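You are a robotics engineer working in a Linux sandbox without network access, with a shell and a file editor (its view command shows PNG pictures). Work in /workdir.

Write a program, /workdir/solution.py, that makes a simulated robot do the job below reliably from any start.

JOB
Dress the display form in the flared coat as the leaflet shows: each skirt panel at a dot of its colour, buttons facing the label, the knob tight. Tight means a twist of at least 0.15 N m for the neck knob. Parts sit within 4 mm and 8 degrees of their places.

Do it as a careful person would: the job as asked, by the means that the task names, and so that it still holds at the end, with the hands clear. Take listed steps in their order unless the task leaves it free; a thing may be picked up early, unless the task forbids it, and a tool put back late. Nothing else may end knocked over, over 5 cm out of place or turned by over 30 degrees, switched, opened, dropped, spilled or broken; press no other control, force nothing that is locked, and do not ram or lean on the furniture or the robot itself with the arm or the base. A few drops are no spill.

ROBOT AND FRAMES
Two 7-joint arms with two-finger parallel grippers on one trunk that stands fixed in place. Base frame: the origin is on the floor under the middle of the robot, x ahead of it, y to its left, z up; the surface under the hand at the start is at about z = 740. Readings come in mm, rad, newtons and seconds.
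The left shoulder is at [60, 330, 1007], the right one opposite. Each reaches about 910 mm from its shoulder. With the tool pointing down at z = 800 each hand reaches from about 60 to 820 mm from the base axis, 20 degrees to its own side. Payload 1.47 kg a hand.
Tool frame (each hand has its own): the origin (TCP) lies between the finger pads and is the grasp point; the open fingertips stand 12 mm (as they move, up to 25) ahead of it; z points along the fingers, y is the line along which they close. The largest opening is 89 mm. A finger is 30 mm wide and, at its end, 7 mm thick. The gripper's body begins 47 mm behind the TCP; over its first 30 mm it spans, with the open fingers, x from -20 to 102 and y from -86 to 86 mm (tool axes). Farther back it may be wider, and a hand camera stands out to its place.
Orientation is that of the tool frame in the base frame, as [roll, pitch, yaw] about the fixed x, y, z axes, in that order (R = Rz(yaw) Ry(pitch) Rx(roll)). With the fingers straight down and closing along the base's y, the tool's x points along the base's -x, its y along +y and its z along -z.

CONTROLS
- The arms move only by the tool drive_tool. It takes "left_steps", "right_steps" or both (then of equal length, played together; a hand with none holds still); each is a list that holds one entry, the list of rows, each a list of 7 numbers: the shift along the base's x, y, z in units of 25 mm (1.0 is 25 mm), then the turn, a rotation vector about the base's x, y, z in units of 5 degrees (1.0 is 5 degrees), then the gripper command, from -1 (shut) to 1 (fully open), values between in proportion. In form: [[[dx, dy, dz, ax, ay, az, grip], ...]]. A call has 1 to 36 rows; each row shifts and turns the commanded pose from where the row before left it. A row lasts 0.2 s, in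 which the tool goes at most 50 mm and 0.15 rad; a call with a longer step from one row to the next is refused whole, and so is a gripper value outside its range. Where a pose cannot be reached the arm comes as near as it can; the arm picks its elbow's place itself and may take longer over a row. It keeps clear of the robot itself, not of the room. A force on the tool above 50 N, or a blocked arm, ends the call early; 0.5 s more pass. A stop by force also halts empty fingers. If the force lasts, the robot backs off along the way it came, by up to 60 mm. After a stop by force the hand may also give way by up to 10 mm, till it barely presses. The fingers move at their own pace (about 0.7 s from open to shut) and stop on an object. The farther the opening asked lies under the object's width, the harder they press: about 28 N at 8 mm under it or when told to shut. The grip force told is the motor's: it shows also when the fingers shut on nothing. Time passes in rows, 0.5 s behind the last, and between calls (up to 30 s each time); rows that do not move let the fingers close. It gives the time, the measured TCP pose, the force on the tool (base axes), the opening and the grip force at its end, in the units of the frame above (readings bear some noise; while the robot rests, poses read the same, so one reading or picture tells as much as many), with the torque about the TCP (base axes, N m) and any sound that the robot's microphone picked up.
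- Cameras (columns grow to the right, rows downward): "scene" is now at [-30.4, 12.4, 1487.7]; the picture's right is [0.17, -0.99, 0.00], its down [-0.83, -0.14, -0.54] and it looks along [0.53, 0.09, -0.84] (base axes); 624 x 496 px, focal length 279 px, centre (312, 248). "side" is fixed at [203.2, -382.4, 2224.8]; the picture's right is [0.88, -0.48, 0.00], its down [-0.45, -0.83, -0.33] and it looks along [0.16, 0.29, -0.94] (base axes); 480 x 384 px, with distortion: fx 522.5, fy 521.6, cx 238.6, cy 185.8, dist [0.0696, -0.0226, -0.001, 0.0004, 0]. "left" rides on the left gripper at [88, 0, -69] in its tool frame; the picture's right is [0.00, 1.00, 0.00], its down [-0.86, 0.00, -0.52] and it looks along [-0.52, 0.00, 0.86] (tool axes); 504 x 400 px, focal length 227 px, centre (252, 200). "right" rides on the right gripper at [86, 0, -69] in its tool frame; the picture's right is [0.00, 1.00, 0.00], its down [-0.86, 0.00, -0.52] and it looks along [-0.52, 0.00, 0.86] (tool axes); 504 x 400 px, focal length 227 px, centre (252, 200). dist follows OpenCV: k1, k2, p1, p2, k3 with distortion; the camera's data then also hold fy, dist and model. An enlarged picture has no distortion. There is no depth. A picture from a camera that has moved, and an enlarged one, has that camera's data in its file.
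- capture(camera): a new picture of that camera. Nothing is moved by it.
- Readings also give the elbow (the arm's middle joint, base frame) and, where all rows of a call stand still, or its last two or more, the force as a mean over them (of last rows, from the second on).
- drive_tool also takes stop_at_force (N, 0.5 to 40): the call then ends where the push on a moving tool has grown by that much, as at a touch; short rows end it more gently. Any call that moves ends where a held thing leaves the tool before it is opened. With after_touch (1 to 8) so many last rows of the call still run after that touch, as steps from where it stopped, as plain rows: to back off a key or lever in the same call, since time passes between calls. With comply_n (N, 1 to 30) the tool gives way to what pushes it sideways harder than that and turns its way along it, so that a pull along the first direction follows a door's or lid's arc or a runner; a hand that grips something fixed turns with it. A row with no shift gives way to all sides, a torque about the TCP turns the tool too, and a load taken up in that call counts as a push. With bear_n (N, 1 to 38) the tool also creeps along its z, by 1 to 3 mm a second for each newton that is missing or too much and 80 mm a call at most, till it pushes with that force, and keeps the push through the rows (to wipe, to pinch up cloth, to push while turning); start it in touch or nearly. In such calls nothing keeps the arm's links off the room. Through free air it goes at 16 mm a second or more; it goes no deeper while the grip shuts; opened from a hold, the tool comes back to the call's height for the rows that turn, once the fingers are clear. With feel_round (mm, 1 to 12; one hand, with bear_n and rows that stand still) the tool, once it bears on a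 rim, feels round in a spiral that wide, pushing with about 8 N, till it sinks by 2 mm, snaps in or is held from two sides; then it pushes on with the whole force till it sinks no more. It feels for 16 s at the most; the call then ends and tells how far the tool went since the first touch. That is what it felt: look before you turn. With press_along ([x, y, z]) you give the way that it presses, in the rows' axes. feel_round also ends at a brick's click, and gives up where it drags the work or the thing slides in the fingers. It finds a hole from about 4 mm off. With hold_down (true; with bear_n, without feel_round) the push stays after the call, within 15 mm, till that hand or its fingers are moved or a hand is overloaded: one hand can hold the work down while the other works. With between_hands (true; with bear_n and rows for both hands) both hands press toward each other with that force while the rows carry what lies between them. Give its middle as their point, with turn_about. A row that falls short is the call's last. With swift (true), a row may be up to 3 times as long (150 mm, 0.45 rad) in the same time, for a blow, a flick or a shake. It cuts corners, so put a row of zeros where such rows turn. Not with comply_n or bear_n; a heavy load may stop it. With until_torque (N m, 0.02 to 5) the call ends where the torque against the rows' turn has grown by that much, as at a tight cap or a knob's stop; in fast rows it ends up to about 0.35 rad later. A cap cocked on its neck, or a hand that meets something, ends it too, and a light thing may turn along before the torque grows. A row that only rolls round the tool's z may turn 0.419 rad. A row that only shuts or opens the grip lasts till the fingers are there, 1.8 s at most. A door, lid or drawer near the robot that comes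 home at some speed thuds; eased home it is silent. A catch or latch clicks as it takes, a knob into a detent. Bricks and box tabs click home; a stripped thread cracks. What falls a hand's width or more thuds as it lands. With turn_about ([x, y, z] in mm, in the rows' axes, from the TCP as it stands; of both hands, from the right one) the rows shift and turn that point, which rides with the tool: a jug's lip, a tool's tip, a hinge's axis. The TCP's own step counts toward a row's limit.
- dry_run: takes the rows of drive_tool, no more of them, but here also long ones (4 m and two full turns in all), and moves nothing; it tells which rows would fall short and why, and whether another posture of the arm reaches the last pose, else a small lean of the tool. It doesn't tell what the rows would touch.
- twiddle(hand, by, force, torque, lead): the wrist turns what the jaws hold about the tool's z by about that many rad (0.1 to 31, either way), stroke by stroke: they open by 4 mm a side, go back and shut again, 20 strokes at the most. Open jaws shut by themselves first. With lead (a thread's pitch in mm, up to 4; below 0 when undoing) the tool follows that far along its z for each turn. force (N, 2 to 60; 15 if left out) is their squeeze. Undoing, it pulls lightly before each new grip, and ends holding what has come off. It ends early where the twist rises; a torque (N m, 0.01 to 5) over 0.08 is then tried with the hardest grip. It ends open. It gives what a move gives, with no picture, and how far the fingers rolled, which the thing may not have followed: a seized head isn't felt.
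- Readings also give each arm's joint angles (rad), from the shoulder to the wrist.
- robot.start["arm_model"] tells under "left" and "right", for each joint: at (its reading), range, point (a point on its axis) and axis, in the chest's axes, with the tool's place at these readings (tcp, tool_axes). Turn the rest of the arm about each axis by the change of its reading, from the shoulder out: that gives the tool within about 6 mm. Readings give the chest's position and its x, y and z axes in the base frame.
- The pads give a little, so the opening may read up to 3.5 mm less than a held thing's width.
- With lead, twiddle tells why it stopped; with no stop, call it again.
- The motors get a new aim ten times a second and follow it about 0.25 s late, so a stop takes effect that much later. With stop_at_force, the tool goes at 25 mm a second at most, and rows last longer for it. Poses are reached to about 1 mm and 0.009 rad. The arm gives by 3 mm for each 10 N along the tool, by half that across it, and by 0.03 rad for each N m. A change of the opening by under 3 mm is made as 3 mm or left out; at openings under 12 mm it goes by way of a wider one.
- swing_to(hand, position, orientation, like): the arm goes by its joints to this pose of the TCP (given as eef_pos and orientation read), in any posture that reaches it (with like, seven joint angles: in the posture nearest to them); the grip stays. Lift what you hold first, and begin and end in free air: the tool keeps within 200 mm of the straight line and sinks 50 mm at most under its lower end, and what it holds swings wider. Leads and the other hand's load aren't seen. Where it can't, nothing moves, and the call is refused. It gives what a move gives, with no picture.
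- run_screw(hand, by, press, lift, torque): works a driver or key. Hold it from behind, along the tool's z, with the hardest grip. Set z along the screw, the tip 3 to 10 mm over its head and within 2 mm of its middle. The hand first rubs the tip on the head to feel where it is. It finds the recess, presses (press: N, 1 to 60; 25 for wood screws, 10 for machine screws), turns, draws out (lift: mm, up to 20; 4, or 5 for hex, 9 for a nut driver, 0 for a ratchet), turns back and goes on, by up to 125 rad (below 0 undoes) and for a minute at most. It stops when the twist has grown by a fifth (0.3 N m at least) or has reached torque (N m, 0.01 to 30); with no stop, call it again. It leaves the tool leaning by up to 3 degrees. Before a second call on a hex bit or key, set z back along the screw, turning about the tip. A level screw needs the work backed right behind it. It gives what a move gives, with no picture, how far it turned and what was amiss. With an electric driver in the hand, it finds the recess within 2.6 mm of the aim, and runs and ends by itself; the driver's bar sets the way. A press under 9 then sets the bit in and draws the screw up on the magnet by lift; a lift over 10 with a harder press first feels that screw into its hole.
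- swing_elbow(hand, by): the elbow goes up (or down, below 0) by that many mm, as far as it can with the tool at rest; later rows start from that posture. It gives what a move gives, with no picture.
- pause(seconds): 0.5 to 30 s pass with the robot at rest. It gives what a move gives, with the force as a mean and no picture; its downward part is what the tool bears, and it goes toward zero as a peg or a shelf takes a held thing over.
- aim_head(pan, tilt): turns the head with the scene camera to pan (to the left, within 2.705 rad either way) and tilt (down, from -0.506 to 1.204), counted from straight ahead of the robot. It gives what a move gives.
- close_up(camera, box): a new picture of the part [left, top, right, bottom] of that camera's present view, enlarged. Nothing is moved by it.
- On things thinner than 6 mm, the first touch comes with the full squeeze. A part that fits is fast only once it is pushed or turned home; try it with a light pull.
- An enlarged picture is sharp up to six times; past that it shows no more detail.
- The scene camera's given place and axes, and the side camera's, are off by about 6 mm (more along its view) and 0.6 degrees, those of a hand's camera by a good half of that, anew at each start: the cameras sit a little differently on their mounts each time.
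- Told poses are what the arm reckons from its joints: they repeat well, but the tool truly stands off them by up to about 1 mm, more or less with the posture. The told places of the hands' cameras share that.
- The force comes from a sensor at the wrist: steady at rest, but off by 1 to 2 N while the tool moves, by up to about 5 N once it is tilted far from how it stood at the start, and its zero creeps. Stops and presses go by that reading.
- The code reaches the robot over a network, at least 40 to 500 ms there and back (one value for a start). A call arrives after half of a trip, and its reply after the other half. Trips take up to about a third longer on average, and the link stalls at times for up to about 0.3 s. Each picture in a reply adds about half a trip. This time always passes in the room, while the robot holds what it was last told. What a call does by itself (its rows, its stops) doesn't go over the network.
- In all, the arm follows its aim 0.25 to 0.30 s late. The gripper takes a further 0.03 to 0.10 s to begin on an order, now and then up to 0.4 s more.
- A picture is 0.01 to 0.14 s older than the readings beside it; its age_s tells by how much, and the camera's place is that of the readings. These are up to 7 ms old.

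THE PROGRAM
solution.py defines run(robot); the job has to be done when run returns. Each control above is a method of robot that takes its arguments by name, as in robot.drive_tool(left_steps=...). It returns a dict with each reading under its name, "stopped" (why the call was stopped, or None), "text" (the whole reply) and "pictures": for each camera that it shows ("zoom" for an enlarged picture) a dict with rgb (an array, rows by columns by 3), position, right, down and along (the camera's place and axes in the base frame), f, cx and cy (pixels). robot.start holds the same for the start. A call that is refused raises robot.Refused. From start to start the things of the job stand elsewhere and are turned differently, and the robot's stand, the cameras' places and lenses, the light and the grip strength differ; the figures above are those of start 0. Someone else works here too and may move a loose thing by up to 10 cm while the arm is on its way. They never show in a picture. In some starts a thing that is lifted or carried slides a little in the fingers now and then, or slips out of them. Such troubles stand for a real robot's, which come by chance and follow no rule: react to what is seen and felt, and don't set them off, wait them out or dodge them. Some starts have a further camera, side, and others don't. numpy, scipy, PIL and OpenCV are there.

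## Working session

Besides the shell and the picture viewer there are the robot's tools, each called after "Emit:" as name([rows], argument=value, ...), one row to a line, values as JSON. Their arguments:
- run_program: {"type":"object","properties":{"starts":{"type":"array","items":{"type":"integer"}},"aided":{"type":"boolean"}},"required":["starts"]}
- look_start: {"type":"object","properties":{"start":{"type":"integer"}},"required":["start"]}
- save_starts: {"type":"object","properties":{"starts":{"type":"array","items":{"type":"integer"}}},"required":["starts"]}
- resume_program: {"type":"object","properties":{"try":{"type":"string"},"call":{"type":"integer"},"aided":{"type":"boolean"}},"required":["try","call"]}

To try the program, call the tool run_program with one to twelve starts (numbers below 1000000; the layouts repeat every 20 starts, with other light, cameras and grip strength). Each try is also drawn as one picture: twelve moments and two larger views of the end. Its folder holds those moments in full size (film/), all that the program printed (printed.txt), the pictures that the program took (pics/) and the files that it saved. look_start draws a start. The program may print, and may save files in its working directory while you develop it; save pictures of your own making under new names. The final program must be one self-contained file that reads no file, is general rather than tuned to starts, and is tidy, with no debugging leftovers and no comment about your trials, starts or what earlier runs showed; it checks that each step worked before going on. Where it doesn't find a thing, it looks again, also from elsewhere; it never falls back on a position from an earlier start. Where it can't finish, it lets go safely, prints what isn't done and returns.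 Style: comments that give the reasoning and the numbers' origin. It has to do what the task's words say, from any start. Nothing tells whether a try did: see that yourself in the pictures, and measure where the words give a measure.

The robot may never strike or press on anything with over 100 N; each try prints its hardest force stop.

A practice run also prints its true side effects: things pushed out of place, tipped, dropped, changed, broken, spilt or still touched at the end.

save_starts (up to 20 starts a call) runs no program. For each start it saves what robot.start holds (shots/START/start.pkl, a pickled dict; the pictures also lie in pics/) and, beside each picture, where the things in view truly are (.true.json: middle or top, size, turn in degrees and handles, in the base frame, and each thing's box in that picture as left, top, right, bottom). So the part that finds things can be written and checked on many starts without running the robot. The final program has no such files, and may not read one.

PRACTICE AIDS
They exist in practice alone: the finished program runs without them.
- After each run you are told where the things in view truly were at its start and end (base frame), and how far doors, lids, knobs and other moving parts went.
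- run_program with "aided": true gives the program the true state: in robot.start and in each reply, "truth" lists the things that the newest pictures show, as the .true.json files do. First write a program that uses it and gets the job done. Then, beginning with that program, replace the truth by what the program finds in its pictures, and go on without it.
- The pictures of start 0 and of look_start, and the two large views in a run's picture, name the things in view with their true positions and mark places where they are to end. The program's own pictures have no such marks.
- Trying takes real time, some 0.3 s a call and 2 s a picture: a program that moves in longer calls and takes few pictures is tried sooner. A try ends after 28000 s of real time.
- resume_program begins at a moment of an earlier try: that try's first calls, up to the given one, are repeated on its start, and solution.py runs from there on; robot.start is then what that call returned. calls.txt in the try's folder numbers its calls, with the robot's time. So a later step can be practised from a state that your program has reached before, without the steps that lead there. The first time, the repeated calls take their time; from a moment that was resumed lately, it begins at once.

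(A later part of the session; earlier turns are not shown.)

```bash
cd /workdir; cat src/d_arm.py
```

```text
# ---------------------------------------------------------------------------------------------
# The arms: kinematics, clearance and motion
# ---------------------------------------------------------------------------------------------

def block(T, half):
    """An obstacle, given as its distance from points: a box about the pose T."""
    back = inv(T)

    def distance(points):
        out = np.abs(apply(back, points)) - half
        return np.linalg.norm(np.maximum(out, 0), axis=-1) + np.minimum(out.max(-1), 0)
    return distance


def column(T, r0, r1, height):
    """An obstacle: a cone or cylinder that stands on the pose T."""
    back, slope = inv(T), height / np.hypot(height, r0 - r1)

    def distance(points):
        p = apply(back, points)
        side = (np.hypot(p[..., 0], p[..., 1]) - np.interp(p[..., 2], (0, height), (r0, r1))) * slope
        end = np.maximum(-p[..., 2], p[..., 2] - height)
        return np.hypot(np.maximum(side, 0), np.maximum(end, 0)) + np.minimum(np.maximum(side, end), 0)
    return distance


def clearance(balls, obstacles):
    """The least gap between balls (..., n, 4: centre and radius) and the obstacles."""
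    least = np.full(balls.shape[:-2], 500.0)
    for distance in obstacles:
        least = np.minimum(least, (distance(balls[..., :3]) - balls[..., 3]).min(-1))
    return least


def ball_gap(a, b):
    d = np.linalg.norm(a[..., :, None, :3] - b[..., None, :, :3], axis=-1)
    return (d - a[..., :, None, 3] - b[..., None, :, 3]).min((-1, -2))


def carried(balls, R, p):
    centres = np.einsum("...ij,nj->...ni", R, balls[:, :3]) + p[..., None, :]
    return np.concatenate([centres, np.broadcast_to(balls[:, 3:], centres.shape[:-1] + (1,))], -1)


def placed(balls, T):
    return carried(balls, T[..., :3, :3], T[..., :3, 3])


def about(axis, angle):
    """Rotations about the y (1) or the z (2) axis for an array of angles."""
    i, j = (axis + 1) % 3, (axis + 2) % 3
    R = np.zeros(np.shape(angle) + (3, 3))
    R[..., axis, axis] = 1
    R[..., i, i] = R[..., j, j] = np.cos(angle)
    R[..., j, i], R[..., i, j] = np.sin(angle), -np.sin(angle)
    return R


OPEN = 89.0


def tip(width):
    """How far the fingertips stand ahead of the TCP. They ride on 55 mm cranks, which gives the
    12 mm (open) to 25 mm of the robot's description."""
    return np.sqrt(55.0 ** 2 - (width / 2 - 9.0) ** 2) - 30.0


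def hand_balls(width):
    """Balls that cover the gripper and its camera, in the tool's axes, drawn from pictures of it.
    Those at the fingers are small, since the fingers work close to things."""
    end = tip(width)
    out, back = (np.interp(width, (0, 45, OPEN), v) for v in ((42, 60, 76), (44, 51, 66)))     # the knuckles
    balls = [(0, 0, -140, 44), (93, 0, -82, 25), (70, 0, -96, 14), (50, 0, -110, 16)]
    for s in (-1, 1):
        y = s * width / 2
        balls += [(0, s * 18, -112, 39), (0, s * 26, -86, 30), (0, s * 10, -66, 23), (0, s * 31, -66, 23),
                  (-43, s * 8, -90, 20), (-43, s * 8, -110, 20), (0, s * out, -back, 15),
                  (0, s * (24 + out / 2), -back - 11, 14), (0, y + s * 27, end - 62, 15), (0, y + s * 11, end - 49, 15)]
        balls += [(x, y + s * 9, end - d, 6.5) for x in (-4, 4) for d in (14, 24, 34)]
        balls += [(x, y + s * 3.8, end - d, 3.9) for x in (-11.8, -6, 0, 6, 11.8) for d in (3.8, 10, 18, 27, 37)]
    return np.array(balls, float)


class Arm:
    # The links at zero joint angles, as the arm model in robot.start gives them: shoulder to elbow,
    # elbow to wrist, wrist to TCP. The odd joints turn about z, the even ones about y.
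    UPPER, FORE, HAND = np.array([[52.5, 0, 293], [-77.5, 0, 342.5], [-76, 0, 247]])
    FLIP = np.diag([-1.0, -1, 1])
    # Balls that cover the right arm's links, drawn from pictures; the left arm is its mirror image.
    BALLS = [np.array(b, float) for b in (
        [(0, -30, 100, 80), (0, 0, 170, 62), (25, 0, 235, 60), (52, 0, 293, 62)],
        [(0, -75, 0, 58), (-45, -60, 50, 60), (-77, -20, 110, 58), (-77, 0, 170, 52)],
        [(0, -5, -140, 50), (0, -42, -100, 42), (0, -70, -50, 38), (0, -60, 0, 46)],
        [(0, -5, 0, 48), (0, 18, 0, 44), (-40, 0, 5, 46), (-76, 0, 0, 46), (-76, 0, 35, 46), (-76, 0, 70, 43)])]

    def __init__(self, rig, name):
        self.rig, self.name = rig, name
        model = rig.now["arm_model"][name]
        self.side = 1 if name == "left" else -1
        self.shoulder = np.add(rig.now["chest position"], model["point"][0])
        self.limits = np.array(model["range"]).T
        self.signs = np.where(np.arange(7) % 2, 1.0, np.sign(model["axis"][0][2]))
        self.order = OPEN               # the opening last asked for
        self.load = np.zeros((0, 4))    # balls round what the hand holds, in the tool's axes
        self.aim = self.tool            # the pose last asked for
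        self._links = [Link(np.eye(4))]
        # The camera's mount, as the first picture tells it, good to some mm and 0.4 degrees.
        self.mount = Link(inv(self.tool) @ camera_pose(rig.now["pictures"][name]), (4.0, 0.007))

    def reading(self, what):
        return np.array(self.rig.now[f"{self.name}_{what}"], float)

    @property
    def tool(self):
        return pose(self.reading("eef_pos"), Rotation.from_euler("xyz", self.reading("orientation")).as_matrix())

    @property
    def links(self):
        """The tool's pose for fits: it truly stands off the told one by about 0.5 mm and 0.1 degree."""
        if max(gap(self._links[0].prior, self.tool) * np.array([1, 200])) > 0.15:
            self._links = [Link(self.tool, (0.5, 0.0015))]
        return self._links

    @property
    def q(self):
        return self.reading("joint angles")

    @property
    def width(self):
        return float(self.reading("width"))

    @property
    def other(self):
        return self.rig.arms["right" if self.name == "left" else "left"]

    # --- kinematics

    def frames(self, q):
        """For postures (..., 7): the axes after each joint, and elbow, wrist, TCP and tool axes."""
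        q, R = np.asarray(q) * self.signs, [np.eye(3)]
        for j in range(7):
            R.append(R[-1] @ about(1 if j % 2 else 2, q[..., j]))
        elbow = self.shoulder + R[3] @ self.UPPER
        wrist = elbow + R[4] @ self.FORE
        return R, elbow, wrist, wrist + R[6] @ self.HAND, R[7] @ self.FLIP

    def tool_at(self, q):
        return pose(*self.frames(q)[3:])

    def postures(self, T, step=0.025):
        """All postures that reach T. The last joint is stepped through its range. That fixes the
        wrist, its distance gives the elbow's angle, and the forearm has to be square to joint 6."""
        q7 = np.arange(*self.limits[:, 6], step)
        R6 = T[:3, :3] @ self.FLIP @ about(2, -q7)
        wrist = T[:3, 3] - R6 @ self.HAND - self.shoulder
        a, b, d = np.linalg.norm(self.UPPER), np.linalg.norm(self.FORE), np.linalg.norm(wrist, axis=1)
        bend = (d * d - a * a - b * b) / (2 * a * b)
        q7, R6, wrist, d, bend = (v[np.abs(bend) < 1] for v in (q7, R6, wrist, d, bend))
        q4 = np.arccos(bend) + np.arctan2(*self.UPPER[::2]) - np.arctan2(*self.FORE[::2])
        line = (about(1, -q4) @ self.UPPER + self.FORE) / d[:, None]
        u, axis6 = unit(wrist), R6[:, :, 1]
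        part = np.sum(u * axis6, 1)
        across = unit(axis6 - part[:, None] * u)
        cos = -line[:, 2] * part / (line[:, 0] * np.sqrt(1.000001 - part ** 2))
        found = []
        for way in (1, -1):
            m = cos[:, None] * across + way * np.sqrt(np.clip(1 - cos * cos, 0, 1))[:, None] * np.cross(u, across)
            z4, x4 = line[:, 2:] * u + line[:, :1] * m, line[:, :1] * u - line[:, 2:] * m
            R4 = np.stack([x4, np.cross(z4, x4), z4], -1)
            R3, M = R4 @ about(1, -q4), np.swapaxes(R4, 1, 2) @ R6
            for s in (1, -1):
                q = self.signs * np.column_stack([
                    np.arctan2(s * R3[:, 1, 2], s * R3[:, 0, 2]), s * np.arccos(np.clip(R3[:, 2, 2], -1, 1)),
                    np.arctan2(s * R3[:, 2, 1], -s * R3[:, 2, 0]), q4, np.arctan2(-M[:, 0, 1], M[:, 1, 1]),
                    np.arctan2(-M[:, 2, 0], M[:, 2, 2]), q7])
                found.append(q[(np.abs(cos) <= 1) & (self.slack(q) > 0.06)])
        return np.concatenate(found)

    def may_reach(self, T):
        """A quick first test: the wrist lies on a circle round the tool's axis, the arm spans 649 mm."""
        p = apply(inv(T), self.shoulder)
        return np.hypot(np.hypot(p[0], p[1]) + self.HAND[0], p[2] + self.HAND[2]) < 649

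    def slack(self, q):
        return np.minimum(q - self.limits[0], self.limits[1] - q).min(-1)

    def link_balls(self, q):
        R, elbow, wrist, _, _ = self.frames(q)
        bases = (np.broadcast_to(self.shoulder, elbow.shape), elbow, wrist, wrist)
        return np.concatenate([carried(b * [1, -self.side, 1, 1], R[3 + i], bases[i])
                               for i, b in enumerate(self.BALLS)], -2)

    def balls(self):
        """The whole arm as it stands."""
        return np.vstack([self.link_balls(self.q), placed(hand_balls(self.width), self.tool)])

    def rough_balls(self, q):
        """The links and four balls for the hand: enough to keep the robot clear of itself."""
        hand = np.array([(0, 0, -110, 58), (88, 0, -69, 24), (0, 48, -35, 52), (0, -48, -35, 52)], float)
        _, _, _, p, R = self.frames(q)
        return np.concatenate([self.link_balls(q), carried(hand, R, p)], -2)

    def room_for_links(self, q, obstacles, other=True):
        """The least gap between the links and the room, or within the robot, for postures (n, 7)."""
        balls = self.rough_balls(q)
        trunk = [column(pose(self.shoulder - 300 * Z), 75, 90, 370)]
        mast = [column(shift(-45, 0, 700), 55, 55, 900), column(shift(-30, 0, 1400), 130, 130, 250)]
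        gaps = [clearance(balls[:, :-4], obstacles), clearance(balls, mast), clearance(balls[:, 8:], trunk),
                ball_gap(balls[:, -4:], balls[:, :11]), ball_gap(balls[:, 12:], balls[:, :3])]
        if other:
            gaps.append(ball_gap(balls, self.other.rough_balls(self.other.q)) - 15)
        return np.min(gaps, 0)

    def best_postures(self, T, obstacles, near=None, other=True, count=1):
        """The most comfortable clear postures at T with their costs: far from the joints' limits and
        from singular postures, the elbow up, and not far from the posture near."""
        q = self.postures(T)
        if not len(q):
            return []
        R, elbow, wrist, p, _ = self.frames(q)
        cost = (12 * np.clip(0.35 - self.slack(q), 0, 1) + 5 * np.clip(0.85 - q[:, 3], 0, 1)
                + np.clip(1150 - elbow[:, 2], 0, 500) / 120 + np.clip(200 - self.side * elbow[:, 1], 0, 500) / 100)
        if near is not None:
            cost += 0.25 * np.abs(q - near).sum(1)
        order = np.argsort(cost)
        order = np.r_[order[:24:2], order[24::max(1, len(q) // 30)]]
        q, cost = q[order], cost[order]
        joints = np.stack([R[j + 1][order][:, :, 1 if j % 2 else 2] for j in range(7)], 1)
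        pivots = np.stack([np.broadcast_to(self.shoulder, (len(q), 3))] * 3
                          + [elbow[order], wrist[order], wrist[order], p[order]], 1)
        jacobian = np.concatenate([np.cross(joints, T[:3, 3] - pivots) / 300, joints], -1)
        room = self.room_for_links(q, obstacles, other)
        cost += 25 * np.clip(0.15 - np.linalg.svd(jacobian, compute_uv=False)[:, -1], 0, 1)
        cost += np.clip(45 - room, 0, 45) / 15
        chosen = []
        for i in np.argsort(cost):
            if room[i] > 10 and all(np.abs(q[i] - c).max() > 0.7 for c, _ in chosen) and len(chosen) < count:
                chosen.append((q[i], cost[i]))
        return chosen

    def follow(self, q, path, obstacles):
        """The posture in which straight moves from q through these poses end, or None if they can't."""
        for T in path:
            start = self.tool_at(q)
            distance, angle = gap(start, T)
            n = int(max(distance / 50, angle / 0.3)) + 1
            for i in range(1, n + 1):
                options = self.postures(between(start, T, i / n), 0.015)
                if not len(options):
                    return None
                moved = np.linalg.norm(options - q, axis=1)
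                q = options[moved.argmin()]
                if moved.min() > 0.75 or self.room_for_links(q[None], obstacles, other=False)[0] < 6:
                    return None
        return q

    # --- motion

    def _way_is_clear(self, a, b, obstacles, margins):
        """margins: the gaps to keep for hand and links at a, on the way, and at b."""
        n = int(np.abs(b - a) @ [700, 700, 500, 550, 300, 320, 110] / 22) + 3
        q = a + np.linspace(0, 1, n)[:, None] * (b - a)
        _, _, _, p, R = self.frames(q)
        hand = carried(np.vstack([hand_balls(self.width), self.load]), R, p)
        room = np.minimum(clearance(hand, obstacles), self.room_for_links(q, obstacles))
        from_a, from_b = (np.abs(q - end).sum(1) * 40 for end in (a, b))
        return np.all(room >= np.minimum(margins[1], np.minimum(margins[0] + from_a, margins[2] + from_b)))

    def route(self, goal, obstacles):
        """Postures that lead from here to the goal with 25 mm to spare, or None. The space above the
        table is free, so a point or two on the way, tried at random, is enough."""
        start, rng = self.q, np.random.default_rng(0)

        def room(q):
            _, _, _, p, R = self.frames(q[None])
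            hand = carried(np.vstack([hand_balls(self.width), self.load]), R, p)
            return min(clearance(hand, obstacles)[0], self.room_for_links(q[None], obstacles)[0])

        first, last = room(start) - 2, room(goal) - 2
        if self._way_is_clear(start, goal, obstacles, (first, 25, last)):
            return [goal]
        from_start, to_goal = [], []
        for i in range(500):
            via = start + rng.uniform(-0.1, 1.1) * (goal - start) + rng.normal(size=7) * min(0.15 + i / 150, 1.0)
            if self.slack(via) < 0.15 or via[3] < 0.7 or room(via) < 50:
                continue
            leaves = self._way_is_clear(start, via, obstacles, (first, 25, 25))
            arrives = self._way_is_clear(via, goal, obstacles, (25, 25, last))
            if leaves and arrives:
                return [via, goal]
            for a, b in [(via, b) for b in to_goal[-4:] if leaves] + [(a, via) for a in from_start[-4:] if arrives]:
                if self._way_is_clear(a, b, obstacles, (25, 25, 25)):
                    return [a, b, goal]
            from_start += [via] * bool(leaves)
            to_goal += [via] * bool(arrives)
        return None

    def swing(self, goal, obstacles):
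        """Goes to a posture along a clear route."""
        route = self.route(goal, obstacles)
        if route is None:
            raise Failed(f"no clear way for the {self.name} arm")
        for q in route:
            self._leg(q)

    def _leg(self, q):
        """swing_to chooses its own way once the joints' straight way strays or sinks too far, so a leg
        is halved till it stays well inside those bounds, and also where swing_to refuses it."""
        start, T = self.q, self.tool_at(q)
        p = self.frames(np.linspace(start, q, 15))[3]
        strays = np.linalg.norm(p - np.linspace(p[0], p[-1], 15), axis=1).max()
        if strays < 110 and p[:, 2].min() > min(p[0, 2], p[-1, 2]) - 25:
            try:
                reply = self.rig.call("swing_to", hand=self.name, position=T[:3, 3].tolist(), like=q.tolist(),
                                      orientation=Rotation.from_matrix(T[:3, :3]).as_euler("xyz").tolist())
                self.aim = T
                if reply["stopped"] or np.abs(self.q - q).max() > 0.7:
                    raise Failed(f"the {self.name} arm's swing ended early: {reply['stopped']}")
                return
            except self.rig.robot.Refused:
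                if np.abs(q - start).max() < 0.2:       # so short a leg is as good as straight
                    self.move(T)
                    return
        self._leg((start + q) / 2)
        self._leg(q)

    def drive(self, steps, **options):
        """Plays steps (shift in mm, rotation vector in rad) at the opening last asked for. Tells
        whether they ran to their end."""
        rows = [[*(s[:3] / 25), *(s[3:] / (5 * DEG)), 2 * self.order / OPEN - 1] for s in steps]
        for i in range(0, len(rows), 36):
            if self.rig.call("drive_tool", **{f"{self.name}_steps": [np.array(rows[i:i + 36]).tolist()]}, **options)["stopped"]:
                self.aim = self.tool
                return False
        return True

    def move(self, *path, speed=100.0, trim=False, **options):
        """Straight moves through these poses at about so many mm a second. The robot adds each row to
        its last aim, not to where the tool is; trim makes up for what the tool has lagged behind."""
        here, steps = self.aim, []
        if trim or max(gap(here, self.tool) * np.array([1, 100])) > 2.5:
            here = self.tool
        for T in path:
            step = np.r_[T[:3, 3] - here[:3, 3], rotvec(T[:3, :3] @ here[:3, :3].T)]
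            n = int(max(np.linalg.norm(step[:3]), 200 * np.linalg.norm(step[3:])) / (0.2 * speed)) + 1
            steps += [step / n] * n
            self.aim = pose(self.aim[:3, 3] + step[:3], spin(step[3:]) @ self.aim[:3, :3])
            here = T
        if max(gap(self.aim, here) * np.array([1, 100])) > 2.5:
            self.aim = here
        return self.drive(steps, **options)

    def grip(self, width):
        self.order = float(np.clip(width, 0, OPEN))
        self.drive([np.zeros(6)])
        return self.width


def camera_pose(picture):
    return pose(picture["position"], axes(picture["along"], picture["right"]))


class Rig:
    """The robot with its newest readings."""

    def __init__(self, robot):
        self.robot, self.now = robot, dict(robot.start)
        self.arms = {name: Arm(self, name) for name in HANDS}

    def call(self, control, **arguments):
        reply = getattr(self.robot, control)(**arguments)
        self.now.update(reply)
        return reply
```

```bash
cd /workdir; cat src/e_world.py
```

```text
# ---------------------------------------------------------------------------------------------
# The table and what is on it
# ---------------------------------------------------------------------------------------------

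# How unsure a pose is before a fit: mm along x, y, z, then rad about them.
RESTING = (5, 5, 1.5, 0.02, 0.02, 0.15)
TIPPED = (5, 5, 4, 0.15, 0.15, 0.15)
SETTLED = (0.3, 0.006)
MAT_THICKNESS = 9.0


class Thing(Body):
    """A thing of the job. It lies by itself, or it rides on a carrier: an arm or another thing."""

    def __init__(self, kind, T):
        self.kind, self.shape = kind, kind.shape
        self.carrier, self.own = None, [Link(T)]
        self.seat = None        # its place in the coat, once it is there

    @property
    def links(self):
        return (self.carrier.links if self.carrier else []) + self.own

    @property
    def middle(self):
        return apply(self.T, self.kind.middle)

    @property
    def corners(self):
        return apply(self.T, self.kind.skin[::len(self.kind.skin) // 150])

    def rides(self, other):
        """Whether it moves with the other, an arm or a thing."""
        return other is self or (self.carrier is not None and (
            self.carrier is other or (isinstance(self.carrier, Thing) and self.carrier.rides(other))))

    def put(self, T, carrier=None):
        self.carrier = carrier
        self.own = [Link(inv(chained(carrier.links)) @ T if carrier else T)]

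    def loosen(self, sigma, frame=None):
        """Lets fits move it by about sigma in a frame's axes; by default, level ones at its middle."""
        frame = pose(self.middle) if frame is None else frame
        base = chained(self.carrier.links) if self.carrier else np.eye(4)
        self.own = [Link(inv(base) @ frame, sigma), Link(inv(frame) @ self.T)]
        return self

    def distance(self, points):
        return self.kind.bulk.distance(apply(inv(self.T), points))


class World:
    def __init__(self, rig):
        self.rig, self.arms = rig, list(rig.arms.values())
        self.things, self.form = [], None
        self.table, self.mat, self.mat_half = 740.0, None, None
        self.scene_camera = Link(camera_pose(rig.now["pictures"]["scene"]), (7.0, 0.011))
        self.casts = {}
        # Till it has been seen, everything as high as the form may stand anywhere on the table.
        self.clutter = [Shape().box(320, 1300, -900, 900, 440, 1040)]

    def obstacles(self, but=None):
        """All that stands still, without one thing and what rides on it."""
        ground = [lambda points: points[..., 2] - self.table]
        if self.mat is not None:
            ground.append(block(self.mat @ shift(z=-20), np.r_[self.mat_half + 1.5, 20]))
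        standing = [t for t in self.things if not any(map(t.rides, (but, *self.arms)))]
        return ground + [t.distance for t in self.clutter + standing]

    def beyond_mat(self, points):
        """How far points lie outside the mat's outline; below zero inside it."""
        return (np.abs(apply(inv(self.mat), points)[..., :2]) - self.mat_half).max(-1)

    def over_table(self, point):
        """The table's front edge is near the mat's; to the sides and behind it reaches farther."""
        return self.beyond_mat(point) < 200 and apply(inv(self.mat), point)[0] > -self.mat_half[0] - 40

    def set_down(self, kind, T):
        """T, raised or lowered till the thing touches the mat or the table."""
        skin = apply(T, kind.skin)
        return shift(z=np.max(self.table + MAT_THICKNESS * (self.beyond_mat(skin) < 0) - skin[:, 2])) @ T

    # --- pictures

    def blockers(self):
        return self.things + [Body(Balls(np.vstack([arm.balls() for arm in self.arms])))]

    def photo(self, arm, points=None, margin=10.0):
        """A picture from an arm's camera, or without an arm from the head's, enlarged to show the
        points with a margin (mm) round them."""
        name = arm.name if arm else "scene"
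        links = arm.links + [arm.mount] if arm else [self.scene_camera]
        whole = self.rig.robot.start["pictures"][name]
        size = np.array(whole["rgb"].shape[1::-1])
        c = apply(inv(chained(links)), np.zeros((0, 3)) if points is None else points)
        c = c[c[:, 2] > 30]
        share = 1.0
        if len(c):
            pixels = np.clip(whole["f"] * c[:, :2] / c[:, 2:] + [whole["cx"], whole["cy"]], 0, size)
            extent = np.ptp(pixels, axis=0) + 2 * margin * whole["f"] / np.median(c[:, 2])
            share = max(1 / 6, *(extent / size))     # it is sharp up to six times
        if share > 0.9:
            picture = self.rig.call("capture", camera=name)["pictures"][name]
        else:
            corner = np.clip((pixels.min(0) + pixels.max(0) - share * size) / 2, 0, (1 - share) * size)
            box = [int(v) for v in (*corner, *(corner + share * size))]
            picture = self.rig.call("close_up", camera=name, box=box)["pictures"]["zoom"]
        if name not in self.casts:
            # Each camera's first picture shows the mat, the greenest thing by far.
            tint = tints(cv2.blur(picture["rgb"], (5, 5))[::2, ::2]).reshape(-1, 3)
            tint = tint[tint[:, 2] > 3.6]
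            self.casts[name] = np.median(tint[tint[:, 0] < np.percentile(tint[:, 0], 1.5) + 0.06], 0) - MAT_TINT
        return View(picture, links, self.blockers(), self.casts[name])

    def park(self, arm):
        """Takes an arm out to its side, clear of the other arm's work and of the head's sight."""
        T = pose((200, arm.side * 700, 1150), axes(-Z, -X))
        if np.linalg.norm(arm.tool[:3, 3] - T[:3, 3]) > 60:
            obstacles = self.obstacles()
            arm.swing(arm.best_postures(T, obstacles, arm.q)[0][0], obstacles)

    def vantage(self, arm, centre, distance, directions, sights=None, rolls=range(0, 360, 40)):
        """Brings an arm's camera to look at centre from the best of these directions that it can
        reach. Gives the direction, or None. Of the points in sights, most must then be in view."""
        obstacles, options = self.obstacles(), []
        held = [t.distance for t in self.things if t.carrier is arm.other]
        blockers = [b for b in self.things if b.carrier is not arm] + [Body(Balls(arm.other.balls()))]
        for rank, direction in enumerate(directions):
            eye = centre + distance * direction
            if sights is not None:
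                hidden = [b.shape.hides(apply(inv(b.T), sights), apply(inv(b.T), eye)) for b in blockers]
                if np.any(hidden, 0).mean() > 0.3:
                    continue
            for roll in rolls:
                # The fingers fill the picture's lower part, so centre is put a little above its middle.
                C = pose(eye, axes(-direction, np.cross(Z + 1e-3 * X, direction))) @ turn(Z, roll * DEG) @ turn(X, -0.15)
                T = C @ inv(arm.mount.T)
                hand = placed(np.vstack([hand_balls(arm.width), arm.load]), T)
                if clearance(hand, obstacles + held) > 20:
                    options += [(cost + 0.4 * rank, q, direction) for q, cost in arm.best_postures(T, obstacles + held, arm.q)]
            if options and min(o[0] for o in options) < 2.5 + 0.4 * rank:
                break
        for _, q, direction in sorted(options, key=lambda o: o[0])[:3]:
            if arm.route(q, obstacles + held) is not None:
                arm.swing(q, obstacles + held)
                return direction
        return None

    def overlook(self, centre, distance, elevations, avoid=None, arms=None):
        """Has the nearer hand that can look at a spot, from the side of its shoulder if possible, and
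        from well off the direction avoid. Gives the arm and the direction, or None twice."""
        for arm in sorted(arms or self.arms, key=lambda a: np.linalg.norm(a.shoulder - centre)):
            if len(arm.load):
                continue
            home = np.arctan2(*(arm.shoulder - centre)[1::-1])
            directions = [heading(home + a * DEG, e * DEG) for e in elevations for a in (0, 45, -45, 90, -90)]
            directions = [d for d in directions if avoid is None or d @ avoid < np.cos(35 * DEG)]
            self.park(arm.other)
            direction = self.vantage(arm, centre, distance, directions, centre + ring(15, 12, n=6))
            if direction is not None:
                return arm, direction
        return None, None

    # --- finding things

    def ways_to_lie(self, kind, T, eye):
        """A pose found at the mat's level may truly be on the mat, beside it, or tipped over its edge."""
        middle = apply(T, kind.middle)
        beyond = self.beyond_mat(middle)
        outward = unit([self.beyond_mat(middle + d) - beyond for d in np.eye(3)])
        tipped = -8 < beyond < kind.radius and kind not in (FORM, RACK)
        ways = []
        for angle in (0, 12, 22, 32) if tipped else (0,):
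            U = pose(middle) @ turn(np.cross(Z, outward), angle * DEG) @ pose(-middle) @ T
            drop = self.set_down(kind, U)[2, 3] - U[2, 3]
            ways.append((pose(drop * (middle - eye) / (middle - eye)[2]) @ U, TIPPED if tipped or T[2, 2] < 0.3 else RESTING))
        return ways

    @staticmethod
    def colour_share(thing, view):
        """The share of a thing's visible surface that has the right colour; small marks count for more."""
        skin, colours = (a[::len(a) // 800] for a in (thing.kind.skin, thing.kind.colours))
        likeness, seen = view.colours(apply(thing.T, skin), thing)
        seen &= ~thing.shape.hides(skin, apply(inv(thing.T), view.T[:3, 3])) & (colours != ANY)
        # Points that crowd together in the picture, as on a surface seen edge-on, count as one.
        cells = np.round(view.project(apply(thing.T, skin)) / (4 * view.scale(thing.middle))) @ [1, 1e4]
        _, cell = np.unique(cells, return_inverse=True)
        weight = seen / np.maximum(np.bincount(cell, seen), 1)[cell]
        weight /= np.sqrt(np.bincount(colours, weight, 6) + 1)[colours]
        return weight @ likeness[np.arange(len(skin)), colours] / (weight.sum() + 1e-9)

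    def merit(self, thing, views, doubt):
        """Fits a thing to pictures. Gives the share of its edges that were found, less where its colours
        are wrong, in the picture where that is least. A true fit has about 0.9, a false one under 0.6."""
        report = fit([(view, thing) for view in views], doubt, 5)
        return min((share * min(1.0, self.colour_share(thing, view) / 0.7)
                    for view, (share, count) in zip(views, report) if count >= 20), default=0.0)

    def spot(self, kind, view, centres, half, least=0.74):
        """Looks for a kind of thing in a picture, round these spots. Gives the best one, or None."""
        level = self.table + MAT_THICKNESS
        guesses = [g for c in centres for g in colour_search(view, kind, np.r_[c[:2], level], half)]
        tried, best = [], (least, None)
        for _, T in sorted(guesses, key=lambda g: -g[0]):
            middle = apply(T, kind.middle)
            alike = [np.linalg.norm(middle - m) < 10 and gap(T, U)[1] * kind.radius < 18 for m, U in tried]
            taken = any(np.mean(t.distance(apply(T, kind.skin[::20])) < 0) > 0.3 for t in self.things)
            if any(alike) or taken or not self.over_table(middle):
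                continue
            tried.append((middle, T))
            for U, sigma in self.ways_to_lie(kind, T, view.T[:3, 3]):
                thing = Thing(kind, U).loosen(sigma)
                slide(view, thing, thing.own[0], 5)
                best = max(best, (self.merit(thing, [view], 4), thing), key=lambda b: b[0])
            if len(tried) >= 20 or (best[0] > 0.88 and len(tried) >= 3):
                break
        return best[1]

    def tiles(self, rows, columns):
        """Spots spread over the mat and the table beside and behind it."""
        x, y = self.mat_half
        return [apply(self.mat, (u, v, 0)) for u in np.linspace(-x - 30, x + 130, 2 * rows + 1)[1::2]
                for v in np.linspace(-y - 170, y + 170, 2 * columns + 1)[1::2]]

    def search(self, kinds, near=None):
        """Finds one thing for each entry of kinds and adds it to the things: first with the head's camera,
        then from above with a hand's, and then once more from a lower angle. Gives those found."""
        kinds, found = list(kinds), []

        def look(view, centres, half):
            for kind in dict.fromkeys(kinds):
                while kind in kinds and (thing := self.spot(kind, view, centres, half)):
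                    thing.put(thing.T)
                    kinds.remove(kind)
                    for things in (found, self.things, view.blockers):
                        things.append(thing)

        if near is None:
            for arm in self.arms:
                self.park(arm)
            tiles = np.array(self.tiles(2, 4))
            for centres in (tiles[[0, 1, 4, 5]], tiles[[2, 3, 6, 7]]):
                look(self.photo(None, centres, 170), centres, 160)
            spots = sorted(tiles, key=lambda c: -np.linalg.norm(c - self.mat[:3, 3]))
        else:
            spots = [np.r_[near[:2], self.mat[2, 3]]] + sorted(self.tiles(2, 4), key=lambda c: np.linalg.norm(c - near))
        for elevations in ((80, 60), (50, 35)):
            for centre in spots:
                if not kinds:
                    return found
                arm, _ = self.overlook(centre, 380, elevations)
                if arm:
                    look(self.photo(arm, centre + ring(210, 0, n=8)), [centre], 175)
        return found

    # --- the first look round

    def find_mat(self, view):
        grid = survey_grid(np.array([600, 0, self.table + MAT_THICKNESS]), 340, 2.5)
        likeness, _ = view.colours(grid)
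        green = np.uint8(view.inside(view.project(grid)) & (likeness[..., GREEN] > 0.5))
        _, labels, stats, _ = cv2.connectedComponentsWithStats(cv2.morphologyEx(green, cv2.MORPH_OPEN, np.ones((3, 3))))
        if len(stats) < 2 or stats[1:, 4].max() < 10000:
            raise Failed("the mat is not to be seen")
        (x, y), sides, angle = cv2.minAreaRect(np.float32(grid[labels == 1 + stats[1:, 4].argmax(), :2]))
        quarters = round(angle / 90)
        self.mat = shift(x, y, grid[0, 0, 2]) @ turn(Z, (angle - 90 * quarters) * DEG)
        self.mat_half = np.roll(sides, quarters) / 2 + 1

    def find_form(self):
        """Finds the form, and by seeing it from several sides, how the cameras really sit on their mounts."""
        overview = self.photo(None, apply(self.mat, rectangle(-200, 200, -260, 260, 100)), 60)
        form = self.spot(FORM, overview, self.tiles(2, 4)[1:3] + self.tiles(2, 4)[5:7], 160, least=0.5)
        if form is None:
            raise Failed("the display form is not to be seen")
        self.form, self.things = form, [form]
        # From here on the unseen things are taken to be as high as the sleeve stand, and the leaflet behind.
        self.clutter = [Shape().box(-600, 600, -900, 900, -125, 125, T=self.mat)
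                        .box(self.mat_half[0], 600, -400, 400, 0, 250, T=self.mat)
                        .loft(ring(130, 0), ring(40, 290), T=form.T)]
        centre, views = apply(form.T, (0, 0, 100)), []
        for arm in self.arms:
            self.park(arm.other)
            home, rolls = np.arctan2(*(arm.shoulder - centre)[1::-1]), np.arange(0, 360, 30)
            for swing, elevation in ((-45, 35), (35, 40), (0, 70), (0, 45)):
                directions = [heading(home + (arm.side * -swing + a) * DEG, (elevation + e) * DEG)
                              for a, e in ((0, 0), (15, 8), (-15, 8), (0, 16))]
                # The last view is taken with the hand rolled a quarter turn from the one before.
                if (swing, elevation) == (0, 45) and views:
                    level = axes(-directions[0], np.cross(Z, directions[0]))
                    roll = yaw_of(level.T @ views[-1].T[:3, :3]) / DEG
                    rolls = roll + np.array([70, 100, -70, -100])
                if self.vantage(arm, centre, 340, directions, rolls=rolls) is not None:
                    views.append(self.photo(arm, form.corners, 35))
            if sum(v.links[-1] is arm.mount for v in views) < 3:
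                raise Failed(f"the {arm.name} hand cannot look at the form")
        tries, start = [], form.T
        for yaw in np.arange(0, FACE, 6 * DEG):
            form.put(start @ turn(Z, yaw))
            form.loosen((20, 20, 10, 0.005, 0.005, 0.1))
            tries.append((home_in(views[0], form, form.own[0], 30), form.T))
        T = max(tries, key=lambda t: t[0])[1]
        form.put(pose(T[:3, 3]) @ turn(Z, yaw_of(T)))
        form.loosen((30, 30, 10, 0.001, 0.001, 0.1))
        pairs = [(view, form) for view in views + [overview]]
        for doubt in (22, 8):
            # Each view is first laid on the form by itself; the joint fit then shares out its error.
            for view, _ in pairs:
                link = view.links[0]
                firm, link.sigma = link.sigma, np.repeat((15, 0.012), 3)
                home_in(view, form, link, doubt)
                link.sigma = firm
            fit(pairs, 1.5)
        self.read_marks(views)
        shares = [share for share, _ in fit(pairs, 1.0)]
        if np.median(shares) < 0.6:
            raise Failed("the form does not fit its pictures")
        for arm in self.arms:
            arm.mount = Link(arm.mount.T)
        self.scene_camera = Link(self.scene_camera.T, (1.0, 0.0015))
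        self.table = form.T[2, 3] - BASE - MAT_THICKNESS

    def read_marks(self, views):
        """Turns the form's x axis to the gold label on its rim, and reads which faces have the red dots."""
        def shown(points, weights):
            """The mean of a mix of tints over the pictures that show these points."""
            values = np.concatenate([tint[seen] @ weights for tint, seen in (v.surface(self.form, points) for v in views)])
            return values.mean() if len(values) >= len(points) else np.nan

        # The label is yellower and lighter than the dark wood of the rim.
        rim = np.array([100.5 * heading(a * DEG) + z * Z for a in range(-13, 14, 2) for z in (-5, -8, -11)])
        gold = np.array([shown(apply(turn(Z, k * FACE), rim), (0, 1, 0.5)) for k in range(10)])
        if np.nanmax(gold) < np.nanmedian(gold) + 0.14:
            raise Failed("the FRONT label is not to be seen")
        self.form.put(self.form.T @ turn(Z, np.nanargmax(gold) * FACE))
        self.form.loosen((30, 30, 10, 0.001, 0.001, 0.1))
        dots = np.array([dot(k) for k in range(10)])
        first = int(shown(dots[1::2], (1, 0, 0)) > shown(dots[0::2], (1, 0, 0)))
        self.faces = {RED: range(first, 10, 2), PALE: range(1 - first, 10, 2)}

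    def find_clutter(self):
        """What else stands on the table: a heap of red cloth, and behind the mat the printed leaflet."""
        for arm in self.arms:
            self.park(arm)
        view = self.photo(None, np.array(self.tiles(2, 4)[4:]), 200)
        self.clutter = []
        # The cloth is a dome about 70 mm high, so its outline is read at half that height.
        grid = survey_grid(self.mat[:3, 3] + 20 * Z, 200, 4.0)
        likeness, seen = view.colours(grid)
        red = cv2.morphologyEx(np.uint8(seen & (likeness[..., RED] > 0.5)), cv2.MORPH_OPEN, np.ones((5, 5)))
        _, labels, stats, _ = cv2.connectedComponentsWithStats(cv2.morphologyEx(red, cv2.MORPH_CLOSE, np.ones((5, 5))))
        for k in 1 + np.flatnonzero(stats[1:, 4] > 300):
            (x, y), radius = cv2.minEnclosingCircle(np.float32(grid[labels == k, :2]))
            self.clutter.append(Shape().loft(*(ring(share * radius, self.table + z, at=(x, y), n=12) for share, z in ((0.9, 0), (0.5, 75)))))
        # The leaflet's print is the only busy patch there. It leans back from its foot, 240 mm high.
        grid = survey_grid(np.r_[self.mat[:2, 3], self.table], 200, 3.0)
        likeness, seen = view.colours(grid)
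        grey = cv2.remap(view.rgb[..., 1].astype(np.float32), view.project(grid).astype(np.float32), None, cv2.INTER_LINEAR)
        local = apply(inv(self.mat), grid)
        behind = (local[..., 0] > self.mat_half[0] + 8) & (local[..., 0] < self.mat_half[0] + 170)
        plain = cv2.erode(np.uint8(seen & behind & (np.abs(local[..., 1]) < self.mat_half[1] - 60)), np.ones((5, 5)))
        busy = plain & (cv2.morphologyEx(grey, cv2.MORPH_GRADIENT, np.ones((3, 3))) > 25)
        busy &= ~cv2.dilate(np.uint8(likeness[..., RED] > 0.3), np.ones((11, 11)))
        busy = cv2.morphologyEx(cv2.morphologyEx(busy, cv2.MORPH_CLOSE, np.ones((15, 15))), cv2.MORPH_OPEN, np.ones((9, 9)))
        if busy.sum() > 200:
            card = grid[cv2.dilate(busy, np.ones((9, 9))) > 0, :2]
            outline = cv2.approxPolyDP(cv2.convexHull(np.float32(card)), 6, True)[:, 0]
            foot = np.column_stack([outline, np.full(len(outline), self.table)])
            self.clutter.append(Shape().loft(foot, foot + 240 * Z + 50 * self.mat[:3, 0]))

    def survey(self):
        for arm in self.arms:
            arm.move(shift(z=max(0.0, 1130 - arm.tool[2, 3])) @ arm.tool)
        for arm in sorted(self.arms, key=lambda a: -a.side * a.tool[1, 3]):
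            self.park(arm)
        self.find_mat(self.photo(None))
        self.find_form()
        for arm in self.arms:
            self.park(arm)
        self.find_mat(self.photo(None, apply(self.mat, rectangle(*np.outer(self.mat_half, (-1, 1)).ravel(), 0)), 40))
        wanted = [RACK, *[PANELS[RED]] * 5, *[PANELS[PALE]] * 5, BELT, BODICE, COLLAR, DISC, KNOB]
        for thing in self.search(wanted):
            wanted.remove(thing.kind)
        if wanted:
            raise Failed("not to be found: " + ", ".join(kind.name for kind in wanted))
        rack = self.of(RACK)[0]
        rack.shape = RACK.bulk
        self.things += [Thing(SLEEVE, rack.T @ hook) for hook in HOOKS]
        self.find_clutter()

    def of(self, kind):
        return [t for t in self.things if t.kind is kind]
```

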